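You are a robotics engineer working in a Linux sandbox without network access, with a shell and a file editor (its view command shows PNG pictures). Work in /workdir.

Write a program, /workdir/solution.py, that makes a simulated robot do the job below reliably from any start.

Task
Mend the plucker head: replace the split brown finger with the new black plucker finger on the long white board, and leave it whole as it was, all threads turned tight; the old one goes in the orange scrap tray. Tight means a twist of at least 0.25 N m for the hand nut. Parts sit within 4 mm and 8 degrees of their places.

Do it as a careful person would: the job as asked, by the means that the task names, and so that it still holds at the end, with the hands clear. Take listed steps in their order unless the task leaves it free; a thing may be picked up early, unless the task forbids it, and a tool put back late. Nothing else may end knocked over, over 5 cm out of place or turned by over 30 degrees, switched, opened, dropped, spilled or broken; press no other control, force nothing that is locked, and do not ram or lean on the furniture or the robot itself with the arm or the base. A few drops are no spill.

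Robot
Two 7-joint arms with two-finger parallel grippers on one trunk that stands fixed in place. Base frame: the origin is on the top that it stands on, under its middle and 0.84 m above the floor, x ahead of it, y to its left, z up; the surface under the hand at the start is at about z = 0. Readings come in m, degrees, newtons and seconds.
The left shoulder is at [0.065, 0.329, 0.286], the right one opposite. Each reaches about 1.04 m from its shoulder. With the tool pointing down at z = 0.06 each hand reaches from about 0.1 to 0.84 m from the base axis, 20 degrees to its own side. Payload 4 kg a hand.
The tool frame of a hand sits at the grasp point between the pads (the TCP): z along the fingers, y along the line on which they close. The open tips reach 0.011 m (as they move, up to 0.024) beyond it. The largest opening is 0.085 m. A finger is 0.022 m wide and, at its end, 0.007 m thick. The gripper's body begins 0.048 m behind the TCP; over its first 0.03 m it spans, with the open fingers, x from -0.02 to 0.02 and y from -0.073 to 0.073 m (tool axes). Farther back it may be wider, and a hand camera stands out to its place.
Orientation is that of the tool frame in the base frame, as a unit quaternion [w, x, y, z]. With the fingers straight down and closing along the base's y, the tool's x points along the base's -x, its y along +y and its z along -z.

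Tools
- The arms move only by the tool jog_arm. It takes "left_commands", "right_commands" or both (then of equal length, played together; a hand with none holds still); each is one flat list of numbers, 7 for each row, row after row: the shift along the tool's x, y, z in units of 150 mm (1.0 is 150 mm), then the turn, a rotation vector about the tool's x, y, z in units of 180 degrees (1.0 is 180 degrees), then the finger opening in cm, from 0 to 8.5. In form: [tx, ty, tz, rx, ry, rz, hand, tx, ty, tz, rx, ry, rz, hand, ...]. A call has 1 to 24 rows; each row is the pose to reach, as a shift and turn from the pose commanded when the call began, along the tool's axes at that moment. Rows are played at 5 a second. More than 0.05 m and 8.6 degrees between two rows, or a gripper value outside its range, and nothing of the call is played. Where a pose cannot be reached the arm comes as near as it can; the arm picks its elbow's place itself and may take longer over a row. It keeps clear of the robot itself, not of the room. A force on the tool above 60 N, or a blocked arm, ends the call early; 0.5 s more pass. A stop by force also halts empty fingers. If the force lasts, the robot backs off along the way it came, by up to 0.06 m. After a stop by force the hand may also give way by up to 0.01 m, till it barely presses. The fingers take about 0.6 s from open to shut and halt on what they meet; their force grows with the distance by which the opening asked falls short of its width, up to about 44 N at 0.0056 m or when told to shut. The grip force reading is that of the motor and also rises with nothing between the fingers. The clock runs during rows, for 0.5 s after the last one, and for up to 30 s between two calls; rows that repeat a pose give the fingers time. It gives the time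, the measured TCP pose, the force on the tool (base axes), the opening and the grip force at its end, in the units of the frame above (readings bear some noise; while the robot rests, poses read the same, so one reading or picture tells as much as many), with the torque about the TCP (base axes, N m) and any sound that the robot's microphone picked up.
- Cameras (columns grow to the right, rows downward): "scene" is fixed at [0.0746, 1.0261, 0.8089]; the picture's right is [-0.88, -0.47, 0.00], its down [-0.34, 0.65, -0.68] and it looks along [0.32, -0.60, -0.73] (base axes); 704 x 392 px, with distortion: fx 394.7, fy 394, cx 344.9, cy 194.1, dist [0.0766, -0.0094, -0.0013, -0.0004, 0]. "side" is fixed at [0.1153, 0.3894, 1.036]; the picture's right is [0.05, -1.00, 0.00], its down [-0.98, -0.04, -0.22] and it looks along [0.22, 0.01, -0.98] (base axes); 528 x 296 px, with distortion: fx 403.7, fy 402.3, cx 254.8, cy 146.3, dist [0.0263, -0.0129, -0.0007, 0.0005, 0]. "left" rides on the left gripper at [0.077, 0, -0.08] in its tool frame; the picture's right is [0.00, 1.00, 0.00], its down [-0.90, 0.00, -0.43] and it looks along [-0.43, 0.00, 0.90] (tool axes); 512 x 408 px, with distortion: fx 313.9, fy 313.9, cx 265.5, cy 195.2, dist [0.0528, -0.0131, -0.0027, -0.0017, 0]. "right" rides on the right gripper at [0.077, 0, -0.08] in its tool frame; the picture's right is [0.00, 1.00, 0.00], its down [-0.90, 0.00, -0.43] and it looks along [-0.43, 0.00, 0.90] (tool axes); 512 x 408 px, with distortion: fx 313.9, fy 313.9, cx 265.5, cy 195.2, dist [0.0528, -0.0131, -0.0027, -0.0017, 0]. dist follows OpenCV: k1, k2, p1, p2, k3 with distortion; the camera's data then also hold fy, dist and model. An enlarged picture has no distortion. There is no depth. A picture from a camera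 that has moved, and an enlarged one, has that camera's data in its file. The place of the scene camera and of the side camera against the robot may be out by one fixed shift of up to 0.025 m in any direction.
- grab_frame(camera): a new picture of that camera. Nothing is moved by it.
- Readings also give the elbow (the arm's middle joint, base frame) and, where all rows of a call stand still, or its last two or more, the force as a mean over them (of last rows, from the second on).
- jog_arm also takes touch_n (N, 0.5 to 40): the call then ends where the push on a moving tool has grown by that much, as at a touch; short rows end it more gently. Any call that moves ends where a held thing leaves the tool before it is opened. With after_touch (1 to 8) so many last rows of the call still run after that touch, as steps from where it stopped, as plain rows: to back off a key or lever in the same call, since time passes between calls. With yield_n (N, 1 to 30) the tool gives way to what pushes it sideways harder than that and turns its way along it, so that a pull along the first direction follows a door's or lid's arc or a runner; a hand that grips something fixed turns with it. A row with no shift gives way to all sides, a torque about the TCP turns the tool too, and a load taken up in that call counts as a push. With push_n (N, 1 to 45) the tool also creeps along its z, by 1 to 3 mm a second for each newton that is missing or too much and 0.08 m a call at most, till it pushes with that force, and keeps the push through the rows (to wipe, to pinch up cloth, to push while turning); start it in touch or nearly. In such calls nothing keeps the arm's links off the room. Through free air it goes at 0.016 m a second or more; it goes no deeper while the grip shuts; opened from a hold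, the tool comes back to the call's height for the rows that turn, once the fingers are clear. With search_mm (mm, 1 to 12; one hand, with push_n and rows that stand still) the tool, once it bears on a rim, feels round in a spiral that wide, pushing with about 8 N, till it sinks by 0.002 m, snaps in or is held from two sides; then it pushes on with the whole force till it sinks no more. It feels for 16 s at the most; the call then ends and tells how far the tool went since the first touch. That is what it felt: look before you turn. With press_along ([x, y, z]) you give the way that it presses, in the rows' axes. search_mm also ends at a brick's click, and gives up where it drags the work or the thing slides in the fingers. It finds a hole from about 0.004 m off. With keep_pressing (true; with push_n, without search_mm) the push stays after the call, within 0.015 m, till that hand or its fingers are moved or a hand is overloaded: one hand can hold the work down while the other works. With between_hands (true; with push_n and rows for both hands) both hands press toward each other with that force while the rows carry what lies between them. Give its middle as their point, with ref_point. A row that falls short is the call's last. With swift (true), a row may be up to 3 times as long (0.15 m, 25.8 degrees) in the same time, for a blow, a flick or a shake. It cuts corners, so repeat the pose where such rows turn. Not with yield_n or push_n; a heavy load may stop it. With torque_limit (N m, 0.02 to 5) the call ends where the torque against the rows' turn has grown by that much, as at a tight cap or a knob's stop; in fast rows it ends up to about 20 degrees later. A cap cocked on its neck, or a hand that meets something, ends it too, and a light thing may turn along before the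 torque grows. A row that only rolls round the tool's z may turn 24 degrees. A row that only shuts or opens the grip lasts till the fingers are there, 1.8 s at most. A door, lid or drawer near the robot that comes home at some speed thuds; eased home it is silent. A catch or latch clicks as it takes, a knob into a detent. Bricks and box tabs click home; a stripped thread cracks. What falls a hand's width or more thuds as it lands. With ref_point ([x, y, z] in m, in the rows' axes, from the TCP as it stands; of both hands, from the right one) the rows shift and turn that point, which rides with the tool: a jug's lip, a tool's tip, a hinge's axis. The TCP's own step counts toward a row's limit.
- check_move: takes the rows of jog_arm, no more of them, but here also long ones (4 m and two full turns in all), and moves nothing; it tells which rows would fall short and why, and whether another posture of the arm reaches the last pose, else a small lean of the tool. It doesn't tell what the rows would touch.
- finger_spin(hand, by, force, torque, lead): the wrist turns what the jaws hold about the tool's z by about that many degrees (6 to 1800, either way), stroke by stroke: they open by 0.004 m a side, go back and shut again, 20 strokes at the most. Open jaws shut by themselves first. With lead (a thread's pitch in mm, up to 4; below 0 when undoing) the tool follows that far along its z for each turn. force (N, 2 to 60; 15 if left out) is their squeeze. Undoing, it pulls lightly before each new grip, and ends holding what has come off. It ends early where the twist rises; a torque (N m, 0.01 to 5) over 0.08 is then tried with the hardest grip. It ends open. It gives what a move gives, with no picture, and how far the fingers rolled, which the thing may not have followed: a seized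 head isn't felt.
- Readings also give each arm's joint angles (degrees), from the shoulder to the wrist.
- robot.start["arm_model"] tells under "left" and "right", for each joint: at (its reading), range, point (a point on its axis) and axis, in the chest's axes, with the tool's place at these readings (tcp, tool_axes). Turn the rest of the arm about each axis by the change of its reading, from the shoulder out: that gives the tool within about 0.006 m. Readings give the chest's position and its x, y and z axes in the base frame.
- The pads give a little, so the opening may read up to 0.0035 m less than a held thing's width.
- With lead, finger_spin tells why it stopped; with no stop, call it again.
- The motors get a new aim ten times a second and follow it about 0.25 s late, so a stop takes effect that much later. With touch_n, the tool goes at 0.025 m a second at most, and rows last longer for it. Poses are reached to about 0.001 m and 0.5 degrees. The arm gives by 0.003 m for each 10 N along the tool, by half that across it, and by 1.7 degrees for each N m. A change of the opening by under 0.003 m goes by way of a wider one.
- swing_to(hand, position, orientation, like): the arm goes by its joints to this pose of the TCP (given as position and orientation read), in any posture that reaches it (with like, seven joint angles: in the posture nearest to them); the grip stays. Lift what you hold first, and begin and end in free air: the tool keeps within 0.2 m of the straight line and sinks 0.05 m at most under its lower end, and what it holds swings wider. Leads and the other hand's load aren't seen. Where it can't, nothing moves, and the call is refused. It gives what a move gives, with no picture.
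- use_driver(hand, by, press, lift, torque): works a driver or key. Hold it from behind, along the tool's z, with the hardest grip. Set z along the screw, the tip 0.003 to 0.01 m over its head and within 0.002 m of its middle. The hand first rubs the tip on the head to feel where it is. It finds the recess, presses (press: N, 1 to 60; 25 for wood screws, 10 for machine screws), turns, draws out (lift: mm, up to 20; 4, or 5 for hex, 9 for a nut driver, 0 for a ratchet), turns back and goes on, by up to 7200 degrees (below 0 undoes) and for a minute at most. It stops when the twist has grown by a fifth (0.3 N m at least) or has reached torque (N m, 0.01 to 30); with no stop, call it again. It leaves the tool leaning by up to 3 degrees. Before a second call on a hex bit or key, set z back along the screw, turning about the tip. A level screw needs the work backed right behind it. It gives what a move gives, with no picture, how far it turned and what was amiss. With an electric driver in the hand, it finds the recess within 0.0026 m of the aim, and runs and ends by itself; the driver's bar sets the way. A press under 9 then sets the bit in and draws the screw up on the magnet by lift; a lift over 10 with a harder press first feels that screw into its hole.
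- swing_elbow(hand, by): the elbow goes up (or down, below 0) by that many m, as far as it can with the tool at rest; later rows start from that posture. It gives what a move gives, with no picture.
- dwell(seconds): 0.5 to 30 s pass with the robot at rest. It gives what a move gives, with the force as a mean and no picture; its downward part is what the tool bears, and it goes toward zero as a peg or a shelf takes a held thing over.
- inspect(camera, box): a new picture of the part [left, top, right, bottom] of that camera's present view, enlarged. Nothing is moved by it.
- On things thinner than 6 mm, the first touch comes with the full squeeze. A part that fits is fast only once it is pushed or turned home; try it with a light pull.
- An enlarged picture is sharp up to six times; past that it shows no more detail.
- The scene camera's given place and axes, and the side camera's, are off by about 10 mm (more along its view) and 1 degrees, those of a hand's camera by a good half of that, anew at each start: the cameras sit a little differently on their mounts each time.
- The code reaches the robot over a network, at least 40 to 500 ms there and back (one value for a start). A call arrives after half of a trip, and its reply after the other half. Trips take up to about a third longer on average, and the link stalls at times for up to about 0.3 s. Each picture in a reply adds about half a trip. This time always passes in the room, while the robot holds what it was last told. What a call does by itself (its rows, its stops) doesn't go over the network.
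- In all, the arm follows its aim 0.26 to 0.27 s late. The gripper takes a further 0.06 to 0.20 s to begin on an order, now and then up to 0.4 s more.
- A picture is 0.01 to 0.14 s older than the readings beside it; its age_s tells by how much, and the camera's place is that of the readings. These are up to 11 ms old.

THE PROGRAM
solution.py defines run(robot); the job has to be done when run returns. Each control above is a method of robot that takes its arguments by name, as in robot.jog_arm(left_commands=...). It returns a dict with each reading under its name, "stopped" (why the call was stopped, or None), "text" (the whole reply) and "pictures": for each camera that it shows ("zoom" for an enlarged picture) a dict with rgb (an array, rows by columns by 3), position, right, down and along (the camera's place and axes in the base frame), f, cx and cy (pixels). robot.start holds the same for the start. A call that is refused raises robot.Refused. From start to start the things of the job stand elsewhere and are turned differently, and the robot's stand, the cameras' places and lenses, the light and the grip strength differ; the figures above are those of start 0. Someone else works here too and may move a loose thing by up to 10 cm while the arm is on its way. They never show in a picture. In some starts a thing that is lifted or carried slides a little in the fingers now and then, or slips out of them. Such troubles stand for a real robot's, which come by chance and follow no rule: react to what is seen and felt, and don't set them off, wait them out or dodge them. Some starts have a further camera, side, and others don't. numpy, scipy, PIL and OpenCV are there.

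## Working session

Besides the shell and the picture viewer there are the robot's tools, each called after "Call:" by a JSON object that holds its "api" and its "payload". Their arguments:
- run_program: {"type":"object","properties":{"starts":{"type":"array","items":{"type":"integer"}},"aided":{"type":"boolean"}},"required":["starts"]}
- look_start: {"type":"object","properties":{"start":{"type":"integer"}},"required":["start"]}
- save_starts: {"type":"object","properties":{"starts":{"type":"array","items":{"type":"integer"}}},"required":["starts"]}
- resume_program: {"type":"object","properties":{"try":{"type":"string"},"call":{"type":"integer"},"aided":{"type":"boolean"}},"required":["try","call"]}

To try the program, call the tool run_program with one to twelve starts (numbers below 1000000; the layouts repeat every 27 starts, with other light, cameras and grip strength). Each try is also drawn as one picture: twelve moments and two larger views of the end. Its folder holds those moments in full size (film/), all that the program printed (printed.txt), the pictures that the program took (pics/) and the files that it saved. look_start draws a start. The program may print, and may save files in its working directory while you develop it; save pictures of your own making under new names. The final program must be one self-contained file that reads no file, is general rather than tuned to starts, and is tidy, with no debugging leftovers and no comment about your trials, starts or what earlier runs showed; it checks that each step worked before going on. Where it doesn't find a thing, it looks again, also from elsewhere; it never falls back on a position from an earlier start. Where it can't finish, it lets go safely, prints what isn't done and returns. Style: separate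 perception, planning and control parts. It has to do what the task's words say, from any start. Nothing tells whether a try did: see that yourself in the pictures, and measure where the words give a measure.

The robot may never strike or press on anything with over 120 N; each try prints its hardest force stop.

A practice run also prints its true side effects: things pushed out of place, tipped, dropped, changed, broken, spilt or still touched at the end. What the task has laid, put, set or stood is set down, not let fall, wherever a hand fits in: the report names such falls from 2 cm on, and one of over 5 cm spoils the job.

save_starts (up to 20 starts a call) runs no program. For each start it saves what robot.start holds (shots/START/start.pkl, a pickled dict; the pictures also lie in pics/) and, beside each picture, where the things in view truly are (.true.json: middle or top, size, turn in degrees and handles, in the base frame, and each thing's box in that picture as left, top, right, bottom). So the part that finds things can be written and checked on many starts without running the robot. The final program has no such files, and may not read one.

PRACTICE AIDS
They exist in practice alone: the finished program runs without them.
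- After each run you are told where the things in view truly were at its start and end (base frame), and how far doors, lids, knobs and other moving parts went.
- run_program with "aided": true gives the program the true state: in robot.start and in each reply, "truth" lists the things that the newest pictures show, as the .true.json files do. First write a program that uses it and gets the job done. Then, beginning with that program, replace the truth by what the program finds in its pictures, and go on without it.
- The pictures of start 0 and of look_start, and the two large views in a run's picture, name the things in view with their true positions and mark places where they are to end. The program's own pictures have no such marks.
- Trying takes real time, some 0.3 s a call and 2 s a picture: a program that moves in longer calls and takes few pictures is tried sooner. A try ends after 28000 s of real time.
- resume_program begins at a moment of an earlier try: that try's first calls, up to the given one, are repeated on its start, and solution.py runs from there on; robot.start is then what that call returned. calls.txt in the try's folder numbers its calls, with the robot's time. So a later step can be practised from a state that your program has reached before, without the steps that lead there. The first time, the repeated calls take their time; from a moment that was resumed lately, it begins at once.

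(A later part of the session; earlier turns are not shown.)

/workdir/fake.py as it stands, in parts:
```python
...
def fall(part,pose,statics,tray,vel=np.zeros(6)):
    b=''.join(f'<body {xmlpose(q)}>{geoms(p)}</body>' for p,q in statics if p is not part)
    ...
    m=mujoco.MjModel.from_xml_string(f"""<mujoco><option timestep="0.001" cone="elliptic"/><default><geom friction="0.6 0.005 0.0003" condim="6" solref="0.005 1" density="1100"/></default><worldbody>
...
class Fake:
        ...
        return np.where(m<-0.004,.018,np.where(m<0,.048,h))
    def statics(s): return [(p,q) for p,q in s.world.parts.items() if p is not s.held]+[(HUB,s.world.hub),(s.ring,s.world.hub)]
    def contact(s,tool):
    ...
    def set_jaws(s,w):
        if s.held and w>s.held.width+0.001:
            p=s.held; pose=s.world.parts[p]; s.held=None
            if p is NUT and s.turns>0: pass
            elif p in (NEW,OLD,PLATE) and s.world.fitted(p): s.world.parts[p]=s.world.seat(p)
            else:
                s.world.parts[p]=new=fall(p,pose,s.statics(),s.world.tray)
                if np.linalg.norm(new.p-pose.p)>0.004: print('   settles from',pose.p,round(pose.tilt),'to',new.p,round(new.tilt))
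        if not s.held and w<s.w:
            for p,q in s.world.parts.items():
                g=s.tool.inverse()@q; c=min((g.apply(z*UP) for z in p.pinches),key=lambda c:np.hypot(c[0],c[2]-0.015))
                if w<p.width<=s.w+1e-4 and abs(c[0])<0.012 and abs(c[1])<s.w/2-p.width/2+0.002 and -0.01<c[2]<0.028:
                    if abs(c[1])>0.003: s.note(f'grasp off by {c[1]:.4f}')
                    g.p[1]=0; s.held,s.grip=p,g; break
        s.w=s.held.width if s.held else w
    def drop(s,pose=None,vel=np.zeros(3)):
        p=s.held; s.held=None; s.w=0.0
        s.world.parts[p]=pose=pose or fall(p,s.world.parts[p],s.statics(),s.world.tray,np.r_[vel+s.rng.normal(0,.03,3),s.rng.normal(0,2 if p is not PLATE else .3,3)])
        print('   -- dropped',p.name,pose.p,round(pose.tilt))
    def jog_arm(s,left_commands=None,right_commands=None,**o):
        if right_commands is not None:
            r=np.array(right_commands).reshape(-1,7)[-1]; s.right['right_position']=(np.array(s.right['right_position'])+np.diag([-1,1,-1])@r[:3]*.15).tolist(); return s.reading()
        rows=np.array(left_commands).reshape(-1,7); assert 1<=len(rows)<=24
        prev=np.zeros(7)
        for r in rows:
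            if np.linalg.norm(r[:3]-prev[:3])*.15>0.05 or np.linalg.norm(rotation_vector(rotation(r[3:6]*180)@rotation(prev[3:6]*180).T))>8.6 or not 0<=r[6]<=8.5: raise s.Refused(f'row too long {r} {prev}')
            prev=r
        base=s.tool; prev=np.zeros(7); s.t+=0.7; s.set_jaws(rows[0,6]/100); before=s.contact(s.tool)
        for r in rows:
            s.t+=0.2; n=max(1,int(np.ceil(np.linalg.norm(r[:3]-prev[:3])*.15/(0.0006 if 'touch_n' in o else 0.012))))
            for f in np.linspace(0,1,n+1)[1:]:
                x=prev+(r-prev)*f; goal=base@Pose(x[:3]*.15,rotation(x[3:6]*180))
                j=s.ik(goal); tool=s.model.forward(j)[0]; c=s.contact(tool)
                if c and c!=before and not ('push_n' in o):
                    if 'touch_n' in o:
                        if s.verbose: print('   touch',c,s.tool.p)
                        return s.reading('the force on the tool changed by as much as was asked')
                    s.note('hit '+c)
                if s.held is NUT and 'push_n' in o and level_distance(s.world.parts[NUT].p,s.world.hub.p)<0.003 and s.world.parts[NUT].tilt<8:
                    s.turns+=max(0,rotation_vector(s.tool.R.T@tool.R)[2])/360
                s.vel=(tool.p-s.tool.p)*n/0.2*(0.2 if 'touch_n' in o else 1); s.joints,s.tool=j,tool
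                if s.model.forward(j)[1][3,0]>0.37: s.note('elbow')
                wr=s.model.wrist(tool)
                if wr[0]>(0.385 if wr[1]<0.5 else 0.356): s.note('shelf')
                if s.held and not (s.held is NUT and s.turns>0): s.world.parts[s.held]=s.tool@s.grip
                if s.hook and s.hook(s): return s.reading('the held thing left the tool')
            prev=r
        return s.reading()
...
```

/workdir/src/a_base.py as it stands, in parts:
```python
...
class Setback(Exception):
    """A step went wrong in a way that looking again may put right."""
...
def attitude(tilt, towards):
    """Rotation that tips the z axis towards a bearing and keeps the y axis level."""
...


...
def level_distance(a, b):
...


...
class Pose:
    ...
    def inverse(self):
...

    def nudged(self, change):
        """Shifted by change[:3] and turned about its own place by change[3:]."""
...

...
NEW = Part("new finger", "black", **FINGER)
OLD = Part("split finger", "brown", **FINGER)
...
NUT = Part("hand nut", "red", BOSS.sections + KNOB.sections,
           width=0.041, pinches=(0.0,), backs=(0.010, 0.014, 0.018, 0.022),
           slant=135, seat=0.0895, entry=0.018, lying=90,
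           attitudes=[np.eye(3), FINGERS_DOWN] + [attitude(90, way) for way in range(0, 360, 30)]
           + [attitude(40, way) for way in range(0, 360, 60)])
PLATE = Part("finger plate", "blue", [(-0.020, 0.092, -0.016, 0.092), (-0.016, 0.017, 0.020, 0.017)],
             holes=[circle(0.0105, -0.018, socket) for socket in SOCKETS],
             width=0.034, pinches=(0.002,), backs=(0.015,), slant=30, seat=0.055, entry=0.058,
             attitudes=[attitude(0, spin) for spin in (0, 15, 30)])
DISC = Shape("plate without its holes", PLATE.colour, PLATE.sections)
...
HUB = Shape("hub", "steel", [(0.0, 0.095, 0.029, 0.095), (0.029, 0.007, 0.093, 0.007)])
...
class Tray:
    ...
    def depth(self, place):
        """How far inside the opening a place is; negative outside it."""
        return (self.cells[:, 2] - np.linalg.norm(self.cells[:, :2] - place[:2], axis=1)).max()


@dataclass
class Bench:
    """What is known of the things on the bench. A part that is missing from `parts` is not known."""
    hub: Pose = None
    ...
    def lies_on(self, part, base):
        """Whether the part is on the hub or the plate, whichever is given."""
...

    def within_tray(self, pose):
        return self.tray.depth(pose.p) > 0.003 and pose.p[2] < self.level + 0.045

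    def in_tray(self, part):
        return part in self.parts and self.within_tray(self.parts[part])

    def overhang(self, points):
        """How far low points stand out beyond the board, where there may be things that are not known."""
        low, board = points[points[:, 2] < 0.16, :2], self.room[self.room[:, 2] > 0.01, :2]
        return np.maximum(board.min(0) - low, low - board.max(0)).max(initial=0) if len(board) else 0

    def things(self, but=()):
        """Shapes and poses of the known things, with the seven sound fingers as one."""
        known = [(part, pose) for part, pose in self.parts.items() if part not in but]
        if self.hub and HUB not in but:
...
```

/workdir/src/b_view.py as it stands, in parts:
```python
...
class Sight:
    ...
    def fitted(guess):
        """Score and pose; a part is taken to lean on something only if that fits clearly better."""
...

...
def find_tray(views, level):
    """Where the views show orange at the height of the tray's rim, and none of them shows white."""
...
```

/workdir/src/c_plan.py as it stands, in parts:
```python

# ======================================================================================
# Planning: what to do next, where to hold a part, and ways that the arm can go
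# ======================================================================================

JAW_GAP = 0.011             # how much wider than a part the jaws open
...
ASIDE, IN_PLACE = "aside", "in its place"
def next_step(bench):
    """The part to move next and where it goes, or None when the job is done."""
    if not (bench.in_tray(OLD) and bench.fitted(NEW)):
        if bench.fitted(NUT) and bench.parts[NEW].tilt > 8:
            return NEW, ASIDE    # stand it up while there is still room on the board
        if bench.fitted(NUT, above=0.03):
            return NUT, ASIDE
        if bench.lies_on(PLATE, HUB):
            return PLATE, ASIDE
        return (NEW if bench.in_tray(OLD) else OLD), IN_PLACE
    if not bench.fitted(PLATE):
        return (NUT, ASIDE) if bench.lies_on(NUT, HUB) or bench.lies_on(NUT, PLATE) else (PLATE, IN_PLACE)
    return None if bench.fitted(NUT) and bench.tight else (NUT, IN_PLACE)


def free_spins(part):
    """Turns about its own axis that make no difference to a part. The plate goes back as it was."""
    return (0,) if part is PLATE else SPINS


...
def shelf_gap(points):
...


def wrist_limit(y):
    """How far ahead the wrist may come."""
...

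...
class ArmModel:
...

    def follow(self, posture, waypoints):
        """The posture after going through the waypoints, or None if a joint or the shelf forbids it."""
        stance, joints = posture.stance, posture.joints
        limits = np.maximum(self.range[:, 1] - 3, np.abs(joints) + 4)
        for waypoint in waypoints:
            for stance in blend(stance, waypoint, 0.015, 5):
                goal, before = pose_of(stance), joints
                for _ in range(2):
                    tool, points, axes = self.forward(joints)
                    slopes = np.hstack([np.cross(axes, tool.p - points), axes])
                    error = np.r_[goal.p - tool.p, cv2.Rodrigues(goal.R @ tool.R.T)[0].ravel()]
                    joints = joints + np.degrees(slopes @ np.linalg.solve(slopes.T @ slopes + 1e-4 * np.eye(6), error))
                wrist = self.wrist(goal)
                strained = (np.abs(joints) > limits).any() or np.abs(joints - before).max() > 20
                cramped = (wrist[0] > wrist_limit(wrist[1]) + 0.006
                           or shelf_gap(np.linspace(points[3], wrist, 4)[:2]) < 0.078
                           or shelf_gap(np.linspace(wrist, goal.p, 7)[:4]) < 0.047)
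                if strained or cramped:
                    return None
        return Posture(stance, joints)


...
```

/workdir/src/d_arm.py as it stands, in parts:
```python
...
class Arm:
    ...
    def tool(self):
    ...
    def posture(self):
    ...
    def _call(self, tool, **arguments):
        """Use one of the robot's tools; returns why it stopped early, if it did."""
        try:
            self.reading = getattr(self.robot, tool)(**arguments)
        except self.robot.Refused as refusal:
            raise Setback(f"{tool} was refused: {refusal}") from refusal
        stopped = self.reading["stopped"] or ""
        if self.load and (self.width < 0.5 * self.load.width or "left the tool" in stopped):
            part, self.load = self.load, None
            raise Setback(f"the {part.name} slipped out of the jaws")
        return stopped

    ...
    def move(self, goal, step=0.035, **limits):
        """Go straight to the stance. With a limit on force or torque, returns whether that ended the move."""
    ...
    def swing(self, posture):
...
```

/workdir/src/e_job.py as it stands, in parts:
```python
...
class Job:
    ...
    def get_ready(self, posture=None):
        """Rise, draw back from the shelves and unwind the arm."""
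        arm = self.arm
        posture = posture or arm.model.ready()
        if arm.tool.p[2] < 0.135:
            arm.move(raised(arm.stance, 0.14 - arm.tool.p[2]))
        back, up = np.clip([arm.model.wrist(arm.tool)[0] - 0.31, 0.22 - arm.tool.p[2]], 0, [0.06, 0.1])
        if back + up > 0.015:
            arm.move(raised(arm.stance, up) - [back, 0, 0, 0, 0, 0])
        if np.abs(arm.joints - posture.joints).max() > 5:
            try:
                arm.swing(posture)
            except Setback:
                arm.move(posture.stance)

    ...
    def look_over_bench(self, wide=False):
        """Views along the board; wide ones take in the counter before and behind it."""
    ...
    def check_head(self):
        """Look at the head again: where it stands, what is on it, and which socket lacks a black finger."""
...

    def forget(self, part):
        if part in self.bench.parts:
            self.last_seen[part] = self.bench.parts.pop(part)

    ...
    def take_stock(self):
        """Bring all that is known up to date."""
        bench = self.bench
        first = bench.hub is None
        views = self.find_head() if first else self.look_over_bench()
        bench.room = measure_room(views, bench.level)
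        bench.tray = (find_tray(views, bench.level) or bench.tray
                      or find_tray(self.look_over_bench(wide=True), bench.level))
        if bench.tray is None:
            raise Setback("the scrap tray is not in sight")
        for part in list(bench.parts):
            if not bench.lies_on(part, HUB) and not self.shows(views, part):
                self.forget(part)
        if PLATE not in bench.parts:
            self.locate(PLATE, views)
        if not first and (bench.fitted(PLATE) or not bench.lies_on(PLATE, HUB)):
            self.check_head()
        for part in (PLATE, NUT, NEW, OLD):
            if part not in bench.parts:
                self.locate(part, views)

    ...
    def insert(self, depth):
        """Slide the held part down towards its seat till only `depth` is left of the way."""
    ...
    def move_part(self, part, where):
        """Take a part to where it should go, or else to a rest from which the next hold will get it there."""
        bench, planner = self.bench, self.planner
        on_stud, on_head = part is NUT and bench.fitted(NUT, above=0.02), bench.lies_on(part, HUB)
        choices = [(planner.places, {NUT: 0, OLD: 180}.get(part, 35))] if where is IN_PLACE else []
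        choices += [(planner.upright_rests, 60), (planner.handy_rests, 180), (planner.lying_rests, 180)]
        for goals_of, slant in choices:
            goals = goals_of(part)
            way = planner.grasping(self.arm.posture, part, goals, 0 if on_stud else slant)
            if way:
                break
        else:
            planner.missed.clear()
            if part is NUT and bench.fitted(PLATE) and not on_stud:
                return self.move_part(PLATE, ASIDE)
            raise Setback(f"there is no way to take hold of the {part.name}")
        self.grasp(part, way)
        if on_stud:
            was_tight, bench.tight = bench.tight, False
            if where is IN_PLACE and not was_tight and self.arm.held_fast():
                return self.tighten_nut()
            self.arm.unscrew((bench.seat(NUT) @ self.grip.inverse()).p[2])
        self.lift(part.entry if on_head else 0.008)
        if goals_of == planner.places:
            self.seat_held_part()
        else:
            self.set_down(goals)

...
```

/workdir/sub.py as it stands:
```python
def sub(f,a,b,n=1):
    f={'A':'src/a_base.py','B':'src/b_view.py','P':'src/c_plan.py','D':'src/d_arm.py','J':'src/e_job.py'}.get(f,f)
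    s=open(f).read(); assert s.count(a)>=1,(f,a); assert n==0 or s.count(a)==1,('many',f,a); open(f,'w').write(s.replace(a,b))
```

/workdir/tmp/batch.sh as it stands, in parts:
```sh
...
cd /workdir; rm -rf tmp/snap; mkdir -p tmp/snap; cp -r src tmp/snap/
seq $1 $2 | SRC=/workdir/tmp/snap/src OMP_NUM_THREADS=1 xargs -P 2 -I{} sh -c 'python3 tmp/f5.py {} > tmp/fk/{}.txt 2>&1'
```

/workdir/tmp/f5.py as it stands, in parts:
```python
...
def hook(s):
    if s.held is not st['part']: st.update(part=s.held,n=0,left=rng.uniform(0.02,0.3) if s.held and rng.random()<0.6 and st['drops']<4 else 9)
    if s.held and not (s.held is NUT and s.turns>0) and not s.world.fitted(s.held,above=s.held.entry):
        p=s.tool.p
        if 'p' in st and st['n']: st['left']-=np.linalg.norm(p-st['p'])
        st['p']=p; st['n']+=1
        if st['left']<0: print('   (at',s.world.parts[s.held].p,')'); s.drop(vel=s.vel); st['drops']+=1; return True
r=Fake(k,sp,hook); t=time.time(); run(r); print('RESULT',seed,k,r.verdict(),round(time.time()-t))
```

```bash
cd /workdir && for s in 1 3 5 7 10 12 13 15 16 18 22 25 26 27 29 30 32 35 39; do echo "== $s"; grep -v "^Putting\|(at \|RESULT" tmp/fk/$s.txt | uniq -c | tail -5 | cut -c1-150; done
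```

```text
== 1
      1 Setback: the new finger slipped out of the jaws.
      1    -- dropped new finger [0.4 0.3 0.1] 98
      1 Setback: the new finger slipped out of the jaws.
      4 Setback: there is no way to take hold of the new finger.
      1 Not done: the new finger is not fitted; the plate is not on; the nut is not tight.
== 3
      1    !! 335 grasp off by -0.0035 [0.4 0.4 0.1]
      1    -- dropped finger plate [0.3 0.5 0.1] 28
      1 Setback: the finger plate slipped out of the jaws.
      2 Setback: the new finger is not to be found.
      1 Not done: the split finger is not in the tray; the new finger is not fitted; the plate is not on; the nut is not tight.
== 5
      1    -- dropped finger plate [0.4 0.4 0.1] 46
      1 Setback: the finger plate slipped out of the jaws.
      5 Setback: there is no way to take hold of the split finger.
      1 Not done: the split finger is not in the tray; the new finger is not fitted; the plate is not on; the nut is not tight.
== 7
      1    -- dropped new finger [0.2 0.4 0. ] 98
      1 Setback: the new finger slipped out of the jaws.
      1    -- dropped new finger [0.2 0.4 0. ] 98
      1 Setback: the new finger slipped out of the jaws.
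      1 Not done: the nut is not tight.
== 10
      1 Setback: the hand nut slipped out of the jaws.
      1    settles from [0.4 0.3 0.1] 23 to [0.3 0.3 0.1] 148
      1 Setback: the hand nut slipped out of the jaws.
      4 Setback: the finger plate is stuck.
      1 Not done: the plate is not on; the nut is not tight.
== 12
      1 Setback: the finger plate slipped out of the jaws.
      1    -- dropped finger plate [0.3 0.4 0.1] 42
      1 Setback: the finger plate slipped out of the jaws.
      4 Setback: there is no way to take hold of the split finger.
      1 Not done: the split finger is not in the tray; the new finger is not fitted; the plate is not on; the nut is not tight.
== 13
      1    -- dropped hand nut [0.3 0.3 0.1] 90
      1 Setback: the hand nut slipped out of the jaws.
      5 Setback: the finger plate is stuck.
      1 Not done: the split finger is not in the tray; the new finger is not fitted; the plate is not on; the nut is not tight.
== 15
      1    settles from [0.3 0.8 0. ] 55 to [0.3 0.8 0. ] 98
      1    -- dropped finger plate [0.3 0.4 0.1] 57
      1 Setback: the finger plate slipped out of the jaws.
      5 Setback: the finger plate is not to be found.
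      1 Not done: the plate is not on; the nut is not tight.
== 16
      1    -- dropped hand nut [0.4 0.3 0.1] 168
      1 Setback: the hand nut slipped out of the jaws.
      5 Setback: the finger plate is stuck.
      1 Not done: the split finger is not in the tray; the new finger is not fitted; the plate is not on; the nut is not tight.
== 18
      1 Setback: the finger plate slipped out of the jaws.
      1    -- dropped split finger [0.2 0.3 0. ] 98
      1 Setback: the split finger slipped out of the jaws.
      6 Setback: the new finger is stuck.
      1 Not done: the new finger is not fitted; the plate is not on; the nut is not tight.
== 22
      1    -- dropped hand nut [0.4 0.3 0.1] 146
      1 Setback: the hand nut slipped out of the jaws.
      5 Setback: the finger plate is stuck.
      1 Not done: the split finger is not in the tray; the new finger is not fitted; the plate is not on; the nut is not tight.
== 25
      1    -- dropped hand nut [0.4 0.3 0.1] 58
      1 Setback: the hand nut slipped out of the jaws.
      5 Setback: the finger plate is stuck.
      1 Not done: the split finger is not in the tray; the new finger is not fitted; the plate is not on; the nut is not tight.
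== 26
      1    -- dropped hand nut [0.3 0.3 0.1] 148
      1 Setback: the hand nut slipped out of the jaws.
      5 Setback: the finger plate is stuck.
      1 Not done: the split finger is not in the tray; the new finger is not fitted; the plate is not on; the nut is not tight.
== 27
      1    -- dropped hand nut [0.4 0.3 0.1] 26
      1 Setback: the hand nut slipped out of the jaws.
      5 Setback: the finger plate is stuck.
      1 Not done: the split finger is not in the tray; the new finger is not fitted; the plate is not on; the nut is not tight.
== 29
      1    -- dropped new finger [0.5 0.2 0. ] 98
      1 Setback: the new finger slipped out of the jaws.
      5 Setback: there is no way to take hold of the new finger.
      1 Not done: the split finger is not in the tray; the new finger is not fitted.
== 30
      1    -- dropped hand nut [0.3 0.3 0.1] 148
      1 Setback: the hand nut slipped out of the jaws.
      5 Setback: the finger plate is stuck.
      1 Not done: the split finger is not in the tray; the new finger is not fitted; the plate is not on; the nut is not tight.
== 32
      1    -- dropped new finger [0.5 0.1 0. ] 98
      1 Setback: the new finger slipped out of the jaws.
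      5 Setback: there is no way to take hold of the new finger.
      1 Not done: the split finger is not in the tray; the new finger is not fitted.
== 35
      1    settles from [0.3 0.8 0. ] 55 to [0.3 0.8 0. ] 98
      1    -- dropped hand nut [0.3 0.3 0.1] 130
      1 Setback: the hand nut slipped out of the jaws.
      5 Setback: the finger plate is stuck.
      1 Not done: the plate is not on; the nut is not tight.
== 39
      1    -- dropped new finger [0.5 0.3 0.1] 89
      1 Setback: the new finger slipped out of the jaws.
      1    !! 126 hit hand-new finger [0.5 0.2 0.1]
      4 Setback: the new finger is not to be found.
      1 Not done: the split finger is not in the tray; the new finger is not fitted.
```

```bash
cd /workdir && cat > tmp/e5.py <<'E'
import sys; sys.path.insert(0,'/workdir')
from sub import sub
# swing check
sub('A','''

# ======================================================================================
# Geometry''','''

class Refusal(Setback):
    """The robot would not carry out a call, and nothing has moved."""


# ======================================================================================
# Geometry''')
sub('D','raise Setback(f"{tool} was refused','raise Refusal(f"{tool} was refused')
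sub('P','''                wrist = self.wrist(goal)
                strained = (np.abs(joints) > limits).any() or np.abs(joints - before).max() > 20
                cramped = (wrist[0] > wrist_limit(wrist[1]) + 0.006
                           or shelf_gap(np.linspace(points[3], wrist, 4)[:2]) < 0.078
                           or shelf_gap(np.linspace(wrist, goal.p, 7)[:4]) < 0.047)
                if strained or cramped:
                    return None
''','''                strained = (np.abs(joints) > limits).any() or np.abs(joints - before).max() > 20
                if strained or self.near_shelf(goal, points[3]):
                    return None
''')
sub('P','''    def follow(self, posture, waypoints):''','''    def near_shelf(self, tool, elbow):
        wrist = self.wrist(tool)
        return (wrist[0] > wrist_limit(wrist[1]) + 0.006
                or shelf_gap(np.linspace(elbow, wrist, 4)[:2]) < 0.078
                or shelf_gap(np.linspace(wrist, tool.p, 7)[:4]) < 0.047)

    def can_swing(self, joints, goal):
        """Whether the arm keeps off the shelves when all its joints turn evenly to the goal."""
        links = map(self.forward, np.linspace(joints, goal, 15)[1:])
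        return not any(self.near_shelf(tool, points[3]) for tool, points, _ in links)

    def follow(self, posture, waypoints):''')
sub('J','''        if np.abs(arm.joints - posture.joints).max() > 5:
            try:
                arm.swing(posture)
            except Setback:
''','''        if not arm.model.can_swing(arm.joints, posture.joints):
            arm.move(posture.stance)
        if np.abs(arm.joints - posture.joints).max() > 5:
            try:
                arm.swing(posture)
            except Refusal:
''')
# tray memory
sub('A','''        return (self.cells[:, 2] - np.linalg.norm(self.cells[:, :2] - place[:2], axis=1)).max()
''','''        return (self.cells[:, 2] - np.linalg.norm(self.cells[:, :2] - place[:2], axis=1)).max()

    def takes_in(self, other):
        """Whether the other is only this same opening, or a part of it."""
        return min(map(self.depth, other.edge)) > -0.008
''')
sub('J','''        bench.tray = (find_tray(views, bench.level) or bench.tray
                      or find_tray(self.look_over_bench(wide=True), bench.level))
        if bench.tray is None:
            raise Setback("the scrap tray is not in sight")
''','''        self.check_tray(views)
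''')
sub('J','''    def forget(self, part):''','''    def check_tray(self, views):
        """Find the tray, or note that it has moved."""
        bench = self.bench
        tray = find_tray(views, bench.level) or bench.tray or find_tray(self.look_over_bench(wide=True), bench.level)
        if tray is None:
            raise Setback("the scrap tray is not in sight")
        if not (bench.tray and bench.tray.takes_in(tray)):
            bench.tray = tray

    def forget(self, part):''')
# astray plate
sub('A','''    def within_tray(self, pose):
        return self.tray.depth(pose.p) > 0.003 and pose.p[2] < self.level + 0.045

    def in_tray(self, part):
        return part in self.parts and self.within_tray(self.parts[part])
''','''    def in_tray(self, part):
        pose = self.parts.get(part)
        return pose is not None and self.tray.depth(pose.p) > 0.003 and pose.p[2] < self.level + 0.045

    @property
    def plate_astray(self):
        """Whether the plate is neither in its seat nor flat on the board beside the hub."""
        pose = self.parts[PLATE]
        overlaps = level_distance(pose.p, self.hub.p) < HUB.radius + PLATE.radius - 0.005
        return not self.fitted(PLATE) and (overlaps or pose.tilt > 6)
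''')
sub('A','attitudes=[attitude(0, spin) for spin in (0, 15, 30)])','attitudes=[np.eye(3)] + [attitude(tilt, way) for tilt in (25, 50) for way in range(0, 360, 30)])')
sub('J','''        if not first and (bench.fitted(PLATE) or not bench.lies_on(PLATE, HUB)):
            self.check_head()
        for part in (PLATE, NUT, NEW, OLD):
            if part not in bench.parts:
''','''        if not first and not bench.plate_astray:
            self.check_head()
        for part in (PLATE, NUT, NEW, OLD):
            if part not in bench.parts and (part is PLATE or not bench.plate_astray):
''')
s=open('src/c_plan.py').read()
a=s.index('    if not (bench.in_tray(OLD) and'); b=s.index('def free_spins')
s=s[:a]+'''    swapped = bench.in_tray(OLD) and bench.fitted(NEW)
    if bench.plate_astray:
        return (NUT if bench.fitted(NUT, above=0.03) else PLATE), ASIDE
    if swapped and bench.fitted(PLATE):
        return None if bench.fitted(NUT) and bench.tight else (NUT, IN_PLACE)
    if bench.fitted(NUT) and bench.parts[NEW].tilt > 8:
        return NEW, ASIDE    # stand it up while there is still room on the board
    if bench.lies_on(NUT, HUB) or bench.lies_on(NUT, PLATE):
        return NUT, ASIDE
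    if swapped or bench.fitted(PLATE):
        return PLATE, (IN_PLACE if swapped else ASIDE)
    return (NEW if bench.in_tray(OLD) else OLD), IN_PLACE


'''+s[b:]
open('src/c_plan.py','w').write(s)
sub('J','''            if part is NUT and bench.fitted(PLATE) and not on_stud:
                return self.move_part(PLATE, ASIDE)
''','''            if part is NUT and bench.fitted(PLATE) and not on_stud:
                return self.move_part(PLATE, ASIDE)    # carry it out from among the fingers
''')
# fake: riders
sub('fake.py',"    def statics(s): return [(p,q) for p,q in s.world.parts.items() if p is not s.held]","    riders={}\n    def shed(s):\n        r,s.riders=s.riders,{}\n        for p in r: s.world.parts[p]=fall(p,s.world.parts[p].nudged(np.r_[0,0,.001,0,0,0]),s.statics(),s.world.tray)\n    def statics(s): return [(p,q) for p,q in s.world.parts.items() if p is not s.held and p not in s.riders]")
sub('fake.py',"                if np.linalg.norm(new.p-pose.p)>0.004: print('   settles from',pose.p,round(pose.tilt),'to',new.p,round(new.tilt))\n","                if np.linalg.norm(new.p-pose.p)>0.004: print('   settles from',pose.p*1000,round(pose.tilt),'to',new.p*1000,round(new.tilt))\n            s.shed()\n")
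sub('fake.py',"g.p[1]=0; s.held,s.grip=p,g; break","g.p[1]=0; s.held,s.grip=p,g\n                    if p is PLATE: s.riders={o:s.tool.inverse()@oq for o,oq in s.world.parts.items() if o is not p and s.world.lies_on(o,PLATE) and not (o is not NUT and s.world.fitted(o)) and not (o is NUT and s.turns>0)}\n                    break")
sub('fake.py',"        print('   -- dropped',p.name,pose.p,round(pose.tilt))","        s.shed(); print('   -- dropped',p.name,pose.p*1000,round(pose.tilt))")
sub('fake.py',"s.world.parts[s.held]=s.tool@s.grip\n                if s.hook","s.world.parts[s.held]=s.tool@s.grip\n                for o,g in s.riders.items(): s.world.parts[o]=s.tool@g\n                if s.hook")
sub('tmp/f5.py',"s.world.parts[s.held].p,')'","s.world.parts[s.held].p*1000,')'")
E
python3 tmp/e5.py; grep -n "within_tray" src/*.py; sed -n '/^def guesses_from_blob/,/^def on_bench/p' src/b_view.py | head -5; cat tmp/fk/18.txt | tail -22 | head -12; tail -12 tmp/fk/7.txt; grep -c Putting tmp/fk/7.txt; grep Putting tmp/fk/7.txt | uniq -c
```

```text
def guesses_from_blob(part, sights, sight, middle, bench):
    """The likeliest few resting poses of a part that shows as a patch with this middle."""
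    best = []
    for turn in part.attitudes:
        rise = -part.lowest(Pose(R=turn))
   (at [0.3 0.5 0.2] )
   -- dropped finger plate [0.3 0.5 0.1] 16
Setback: the finger plate slipped out of the jaws.
Putting the split finger in its place.
   (at [0.3 0.4 0.2] )
   -- dropped split finger [0.2 0.3 0. ] 98
Setback: the split finger slipped out of the jaws.
Putting the split finger in its place.
Putting the new finger in its place.
Setback: the new finger is stuck.
Putting the new finger in its place.
Setback: the new finger is stuck.
Putting the hand nut in its place.
Putting the finger plate in its place.
Putting the hand nut in its place.
Putting the finger plate in its place.
Putting the hand nut in its place.
Putting the finger plate in its place.
Putting the hand nut in its place.
Putting the finger plate in its place.
Putting the hand nut in its place.
Putting the finger plate in its place.
Not done: the nut is not tight.
RESULT 7 18 {'ok': False, 't': 2048, 'calls': 959, 'pics': 441, 'warn': []} 353
36
      2 Putting the new finger aside.
      1 Putting the hand nut aside.
      1 Putting the finger plate aside.
      2 Putting the split finger in its place.
      5 Putting the new finger in its place.
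      1 Putting the finger plate in its place.
      1 Putting the hand nut in its place.
      1 Putting the finger plate in its place.
      1 Putting the hand nut in its place.
      1 Putting the finger plate in its place.
      1 Putting the hand nut in its place.
      1 Putting the finger plate in its place.
      1 Putting the hand nut in its place.
      1 Putting the finger plate in its place.
      1 Putting the hand nut in its place.
      1 Putting the finger plate in its place.
      1 Putting the hand nut in its place.
      1 Putting the finger plate in its place.
      1 Putting the hand nut in its place.
      1 Putting the finger plate in its place.
      1 Putting the hand nut in its place.
      1 Putting the finger plate in its place.
      1 Putting the hand nut in its place.
      1 Putting the finger plate in its place.
      1 Putting the hand nut in its place.
      1 Putting the finger plate in its place.
      1 Putting the hand nut in its place.
      1 Putting the finger plate in its place.
      1 Putting the hand nut in its place.
      1 Putting the finger plate in its place.
```

```bash
cd /workdir && grep -n "move_part\|find_part finger plate\|find_part hand nut\|grasping\|find_hub\|odd_sock" runs/fake_7/log.txt | sed -n '62,96p' | cut -c1-260; grep -n -B8 "is stuck" runs/fake_18/log.txt | head -24 | cut -c1-220
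```

```text
794: > move_part finger plate in its place
795:  = grasping  finger plate [<[370.  329.9  69.2] t0.0>0 s158>] 35 -> [329.9 570.   51.    0.   -0.   37.5] (0.3s)
843:   = find_hub [v157, v158] <[370.  329.9  14.2] t0.0>0 s158> True -> <[370.  330.   14.2] t0.0>0 s158> (0.1s)
845:   = odd_sockets [v157, v158] <[370.  330.   14.2] t0.0>0 s158> True -> [] (0.0s)
846:   = find_part finger plate [v157, v158] <[370.  329.9  68.5] t0.0>-59 s158> 0.6200 -> [<[370.  330.   69.2] t0.0>0 s159>] (0.3s)
853:  = find_part hand nut [v159, v160] <[301.7 233.9  34.4] t90.0>-20 s-20> 0.6200 -> [<[301.7 233.9  34.4] t90.0>-20 s-20>] (0.0s)
855: > move_part hand nut in its place
856:  = grasping  hand nut [<[370.  330.  103.7] t0.0>0 s158>] 0 -> None (0.0s)
857:  = grasping  hand nut [<[290.  150.   28.7] t0.0>0 s158>, <[250.  160.   28.7] t0.0>0 s158>, <[310.  110.   28.7] t0.0>0 s158> ..8] 60 -> None (0.0s)
858:  = grasping  hand nut [<[320.  550.   34.7] t90.0>90 s90>, <[320.  550.   34.7] t90.0>120 s120>, <[320.  550.   34.7] t90.0>150 s150> ..30] 180 -> None (0.5s)
859:  = grasping  hand nut [<[320.  550.   34.7] t90.0>-90 s-90>, <[320.  550.   34.7] t90.0>90 s90>, <[320.  550.   34.7] t90.0>-60 s-60> ..1074] 180 -> None (0.6s)
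860:  > move_part finger plate aside
861:   = grasping  finger plate [<[320.  550.   34.2] t0.0>0 s158>, <[290.  520.   34.2] t0.0>0 s158>, <[290.  580.   34.2] t0.0>0 s158> ..6] 60 -> [370.  330.   86.2   0.   -0.    7.5] (0.3s)
907:   = find_part finger plate [v168, v169] <[320.  550.   33.6] t0.0>2 s158> 0.6200 -> [<[319.8 549.9  34.1] t0.0>0 s157>] (0.4s)
917:   = find_hub [v170, v171] <[370.  330.   14.2] t0.0>0 s158> False -> <[369.9 329.9  14.2] t0.0>0 s158> (0.1s)
919:   = odd_sockets [v170, v171] <[369.9 329.9  14.2] t0.0>0 s158> False -> [] (0.0s)
927:  = find_part finger plate [v172, v173] <[319.8 549.9  34.1] t0.0>0 s157> 0.6200 -> [<[319.8 549.9  34. ] t0.0>0 s158>] (0.3s)
929: > move_part finger plate in its place
930:  = grasping  finger plate [<[369.9 329.9  69.2] t0.0>0 s158>] 35 -> [319.8 549.9  51.    0.   -0.   37.5] (0.3s)
977:   = find_hub [v181, v182] <[369.9 329.9  14.2] t0.0>0 s158> True -> <[370.  329.9  14.2] t0.0>0 s158> (0.1s)
979:   = odd_sockets [v181, v182] <[370.  329.9  14.2] t0.0>0 s158> True -> [] (0.0s)
980:   = find_part finger plate [v181, v182] <[370.  329.9  68.6] t0.0>-58 s158> 0.6200 -> [<[370.  330.   69.2] t0.0>0 s159>] (0.6s)
987:  = find_part hand nut [v183, v184] <[301.7 233.9  34.4] t90.0>-20 s-20> 0.6200 -> [<[301.7 233.9  34.3] t90.0>-20 s-20>] (0.2s)
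989: > move_part hand nut in its place
990:  = grasping  hand nut [<[370.  329.9 103.7] t0.0>0 s158>] 0 -> None (0.0s)
991:  = grasping  hand nut [<[290.  150.   28.7] t0.0>0 s158>, <[250.  160.   28.7] t0.0>0 s158>, <[310.  110.   28.7] t0.0>0 s158> ..8] 60 -> None (0.2s)
992:  = grasping  hand nut [<[320.  550.   34.7] t90.0>90 s90>, <[320.  550.   34.7] t90.0>120 s120>, <[320.  550.   34.7] t90.0>150 s150> ..30] 180 -> None (0.5s)
993:  = grasping  hand nut [<[320.  550.   34.7] t90.0>-90 s-90>, <[320.  550.   34.7] t90.0>90 s90>, <[320.  550.   34.7] t90.0>-60 s-60> ..1074] 180 -> None (0.6s)
994:  > move_part finger plate aside
995:   = grasping  finger plate [<[320.  550.   34.2] t0.0>0 s158>, <[290.  520.   34.2] t0.0>0 s158>, <[290.  580.   34.2] t0.0>0 s158> ..6] 60 -> [370.  329.9  86.2   0.   -0.    7.5] (0.3s)
1041:   = find_part finger plate [v192, v193] <[320.  550.   33.6] t0.0>2 s158> 0.6200 -> [<[319.9 549.9  34. ] t0.0>0 s157>] (0.4s)
1051:   = find_hub [v194, v195] <[370.  329.9  14.2] t0.0>0 s158> False -> <[369.9 329.9  14.2] t0.0>0 s157> (0.2s)
1053:   = odd_sockets [v194, v195] <[369.9 329.9  14.2] t0.0>0 s157> False -> [] (0.0s)
1061:  = find_part finger plate [v196, v197] <[319.9 549.9  34. ] t0.0>0 s157> 0.6200 -> [<[319.9 549.9  34. ] t0.0>0 s157>] (0.5s)
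1063: > move_part finger plate in its place
531-   #304 jog_arm 1  t 575.6000000000023 [232.8 498.6 166.6   3.9  -7.   29.4] w 0.028000000000000004 F [0, 0, 0] J [-22  -2  26 140  -3  34  20] 
532-   #305 jog_arm 3  t 576.9000000000025 [280.  459.6 125.4   0.   -0.   29.1] w 0.028000000000000004 F [0, 0, 0] J [-14  11  19 136  -7  33  10] 
533-   #306 LOOK 100
534-   #307 jog_arm 8 {'touch_n': 3} t 579.5000000000028 [280.  459.6  94.9   0.   -0.   29.1] w 0.028000000000000004 F [0, 0, 0] J [-17  17  17 138 -11  26  14] 
535-   #308 jog_arm 1  t 580.4000000000029 [280.  459.6  94.9   0.   -0.   29.1] w 0.017 F [0, 0, 0] J [-17  17  17 138 -11  26  14] 
536-  > lift 0.0080
537-   #309 jog_arm 2 {'touch_n': 10} t 581.300000000003 [280.  459.6  96.6   0.    0.   29.1] w 0.017 F [0, 0, 0] J [-17  17  17 138 -11  26  14] the force on the tool changed by as much as was asked
538-   #310 jog_arm 1  t 582.2000000000031 [280.  459.6  96.6   0.    0.   29.1] w 0.028000000000000004 F [0, 0, 0] J [-17  17  17 138 -11  26  14] 
539:   SETBACK the new finger is stuck
540:  SETBACK the new finger is stuck
--
587-   #337 jog_arm 1  t 614.3000000000058 [232.8 498.6 166.9   3.9  -7.   29.4] w 0.028000000000000004 F [0, 0, 0] J [-24  -2  23 140  -3  35  20] 
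588-   #338 jog_arm 3  t 615.6000000000059 [280.  459.7 125.3   0.   -0.   29.6] w 0.028000000000000004 F [0, 0, 0] J [-16  11  17 136  -6  33   8] 
589-   #339 LOOK 111
590-   #340 jog_arm 8 {'touch_n': 3} t 618.2000000000063 [280.  459.7  95.    0.    0.   29.6] w 0.028000000000000004 F [0, 0, 0] J [-18  17  15 138 -10  26  12] 
591-   #341 jog_arm 1  t 619.1000000000064 [280.  459.7  95.    0.    0.   29.6] w 0.017 F [0, 0, 0] J [-18  17  15 138 -10  26  12] 
592-  > lift 0.0080
593-   #342 jog_arm 3 {'touch_n': 10} t 620.0000000000065 [280.  459.7  97.1   0.    0.   29.6] w 0.017 F [0, 0, 0] J [-18  16  15 138 -10  26  12] the force on the tool changed by as much as was asked
594-   #343 jog_arm 1  t 620.9000000000066 [280.  459.7  97.1   0.    0.   29.6] w 0.028000000000000004 F [0, 0, 0] J [-18  16  15 138 -10  26  12] 
595:   SETBACK the new finger is stuck
596:  SETBACK the new finger is stuck
--
643-   #370 jog_arm 1  t 653.0000000000092 [232.8 498.6 166.7   3.9  -7.   29.4] w 0.028000000000000004 F [0, 0, 0] J [-24  -2  23 140  -3  35  20] 
644-   #371 jog_arm 3  t 654.3000000000094 [280.  459.6 125.3   0.   -0.   30.2] w 0.028000000000000004 F [0, 0, 0] J [-16  11  17 136  -6  33   8] 
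```

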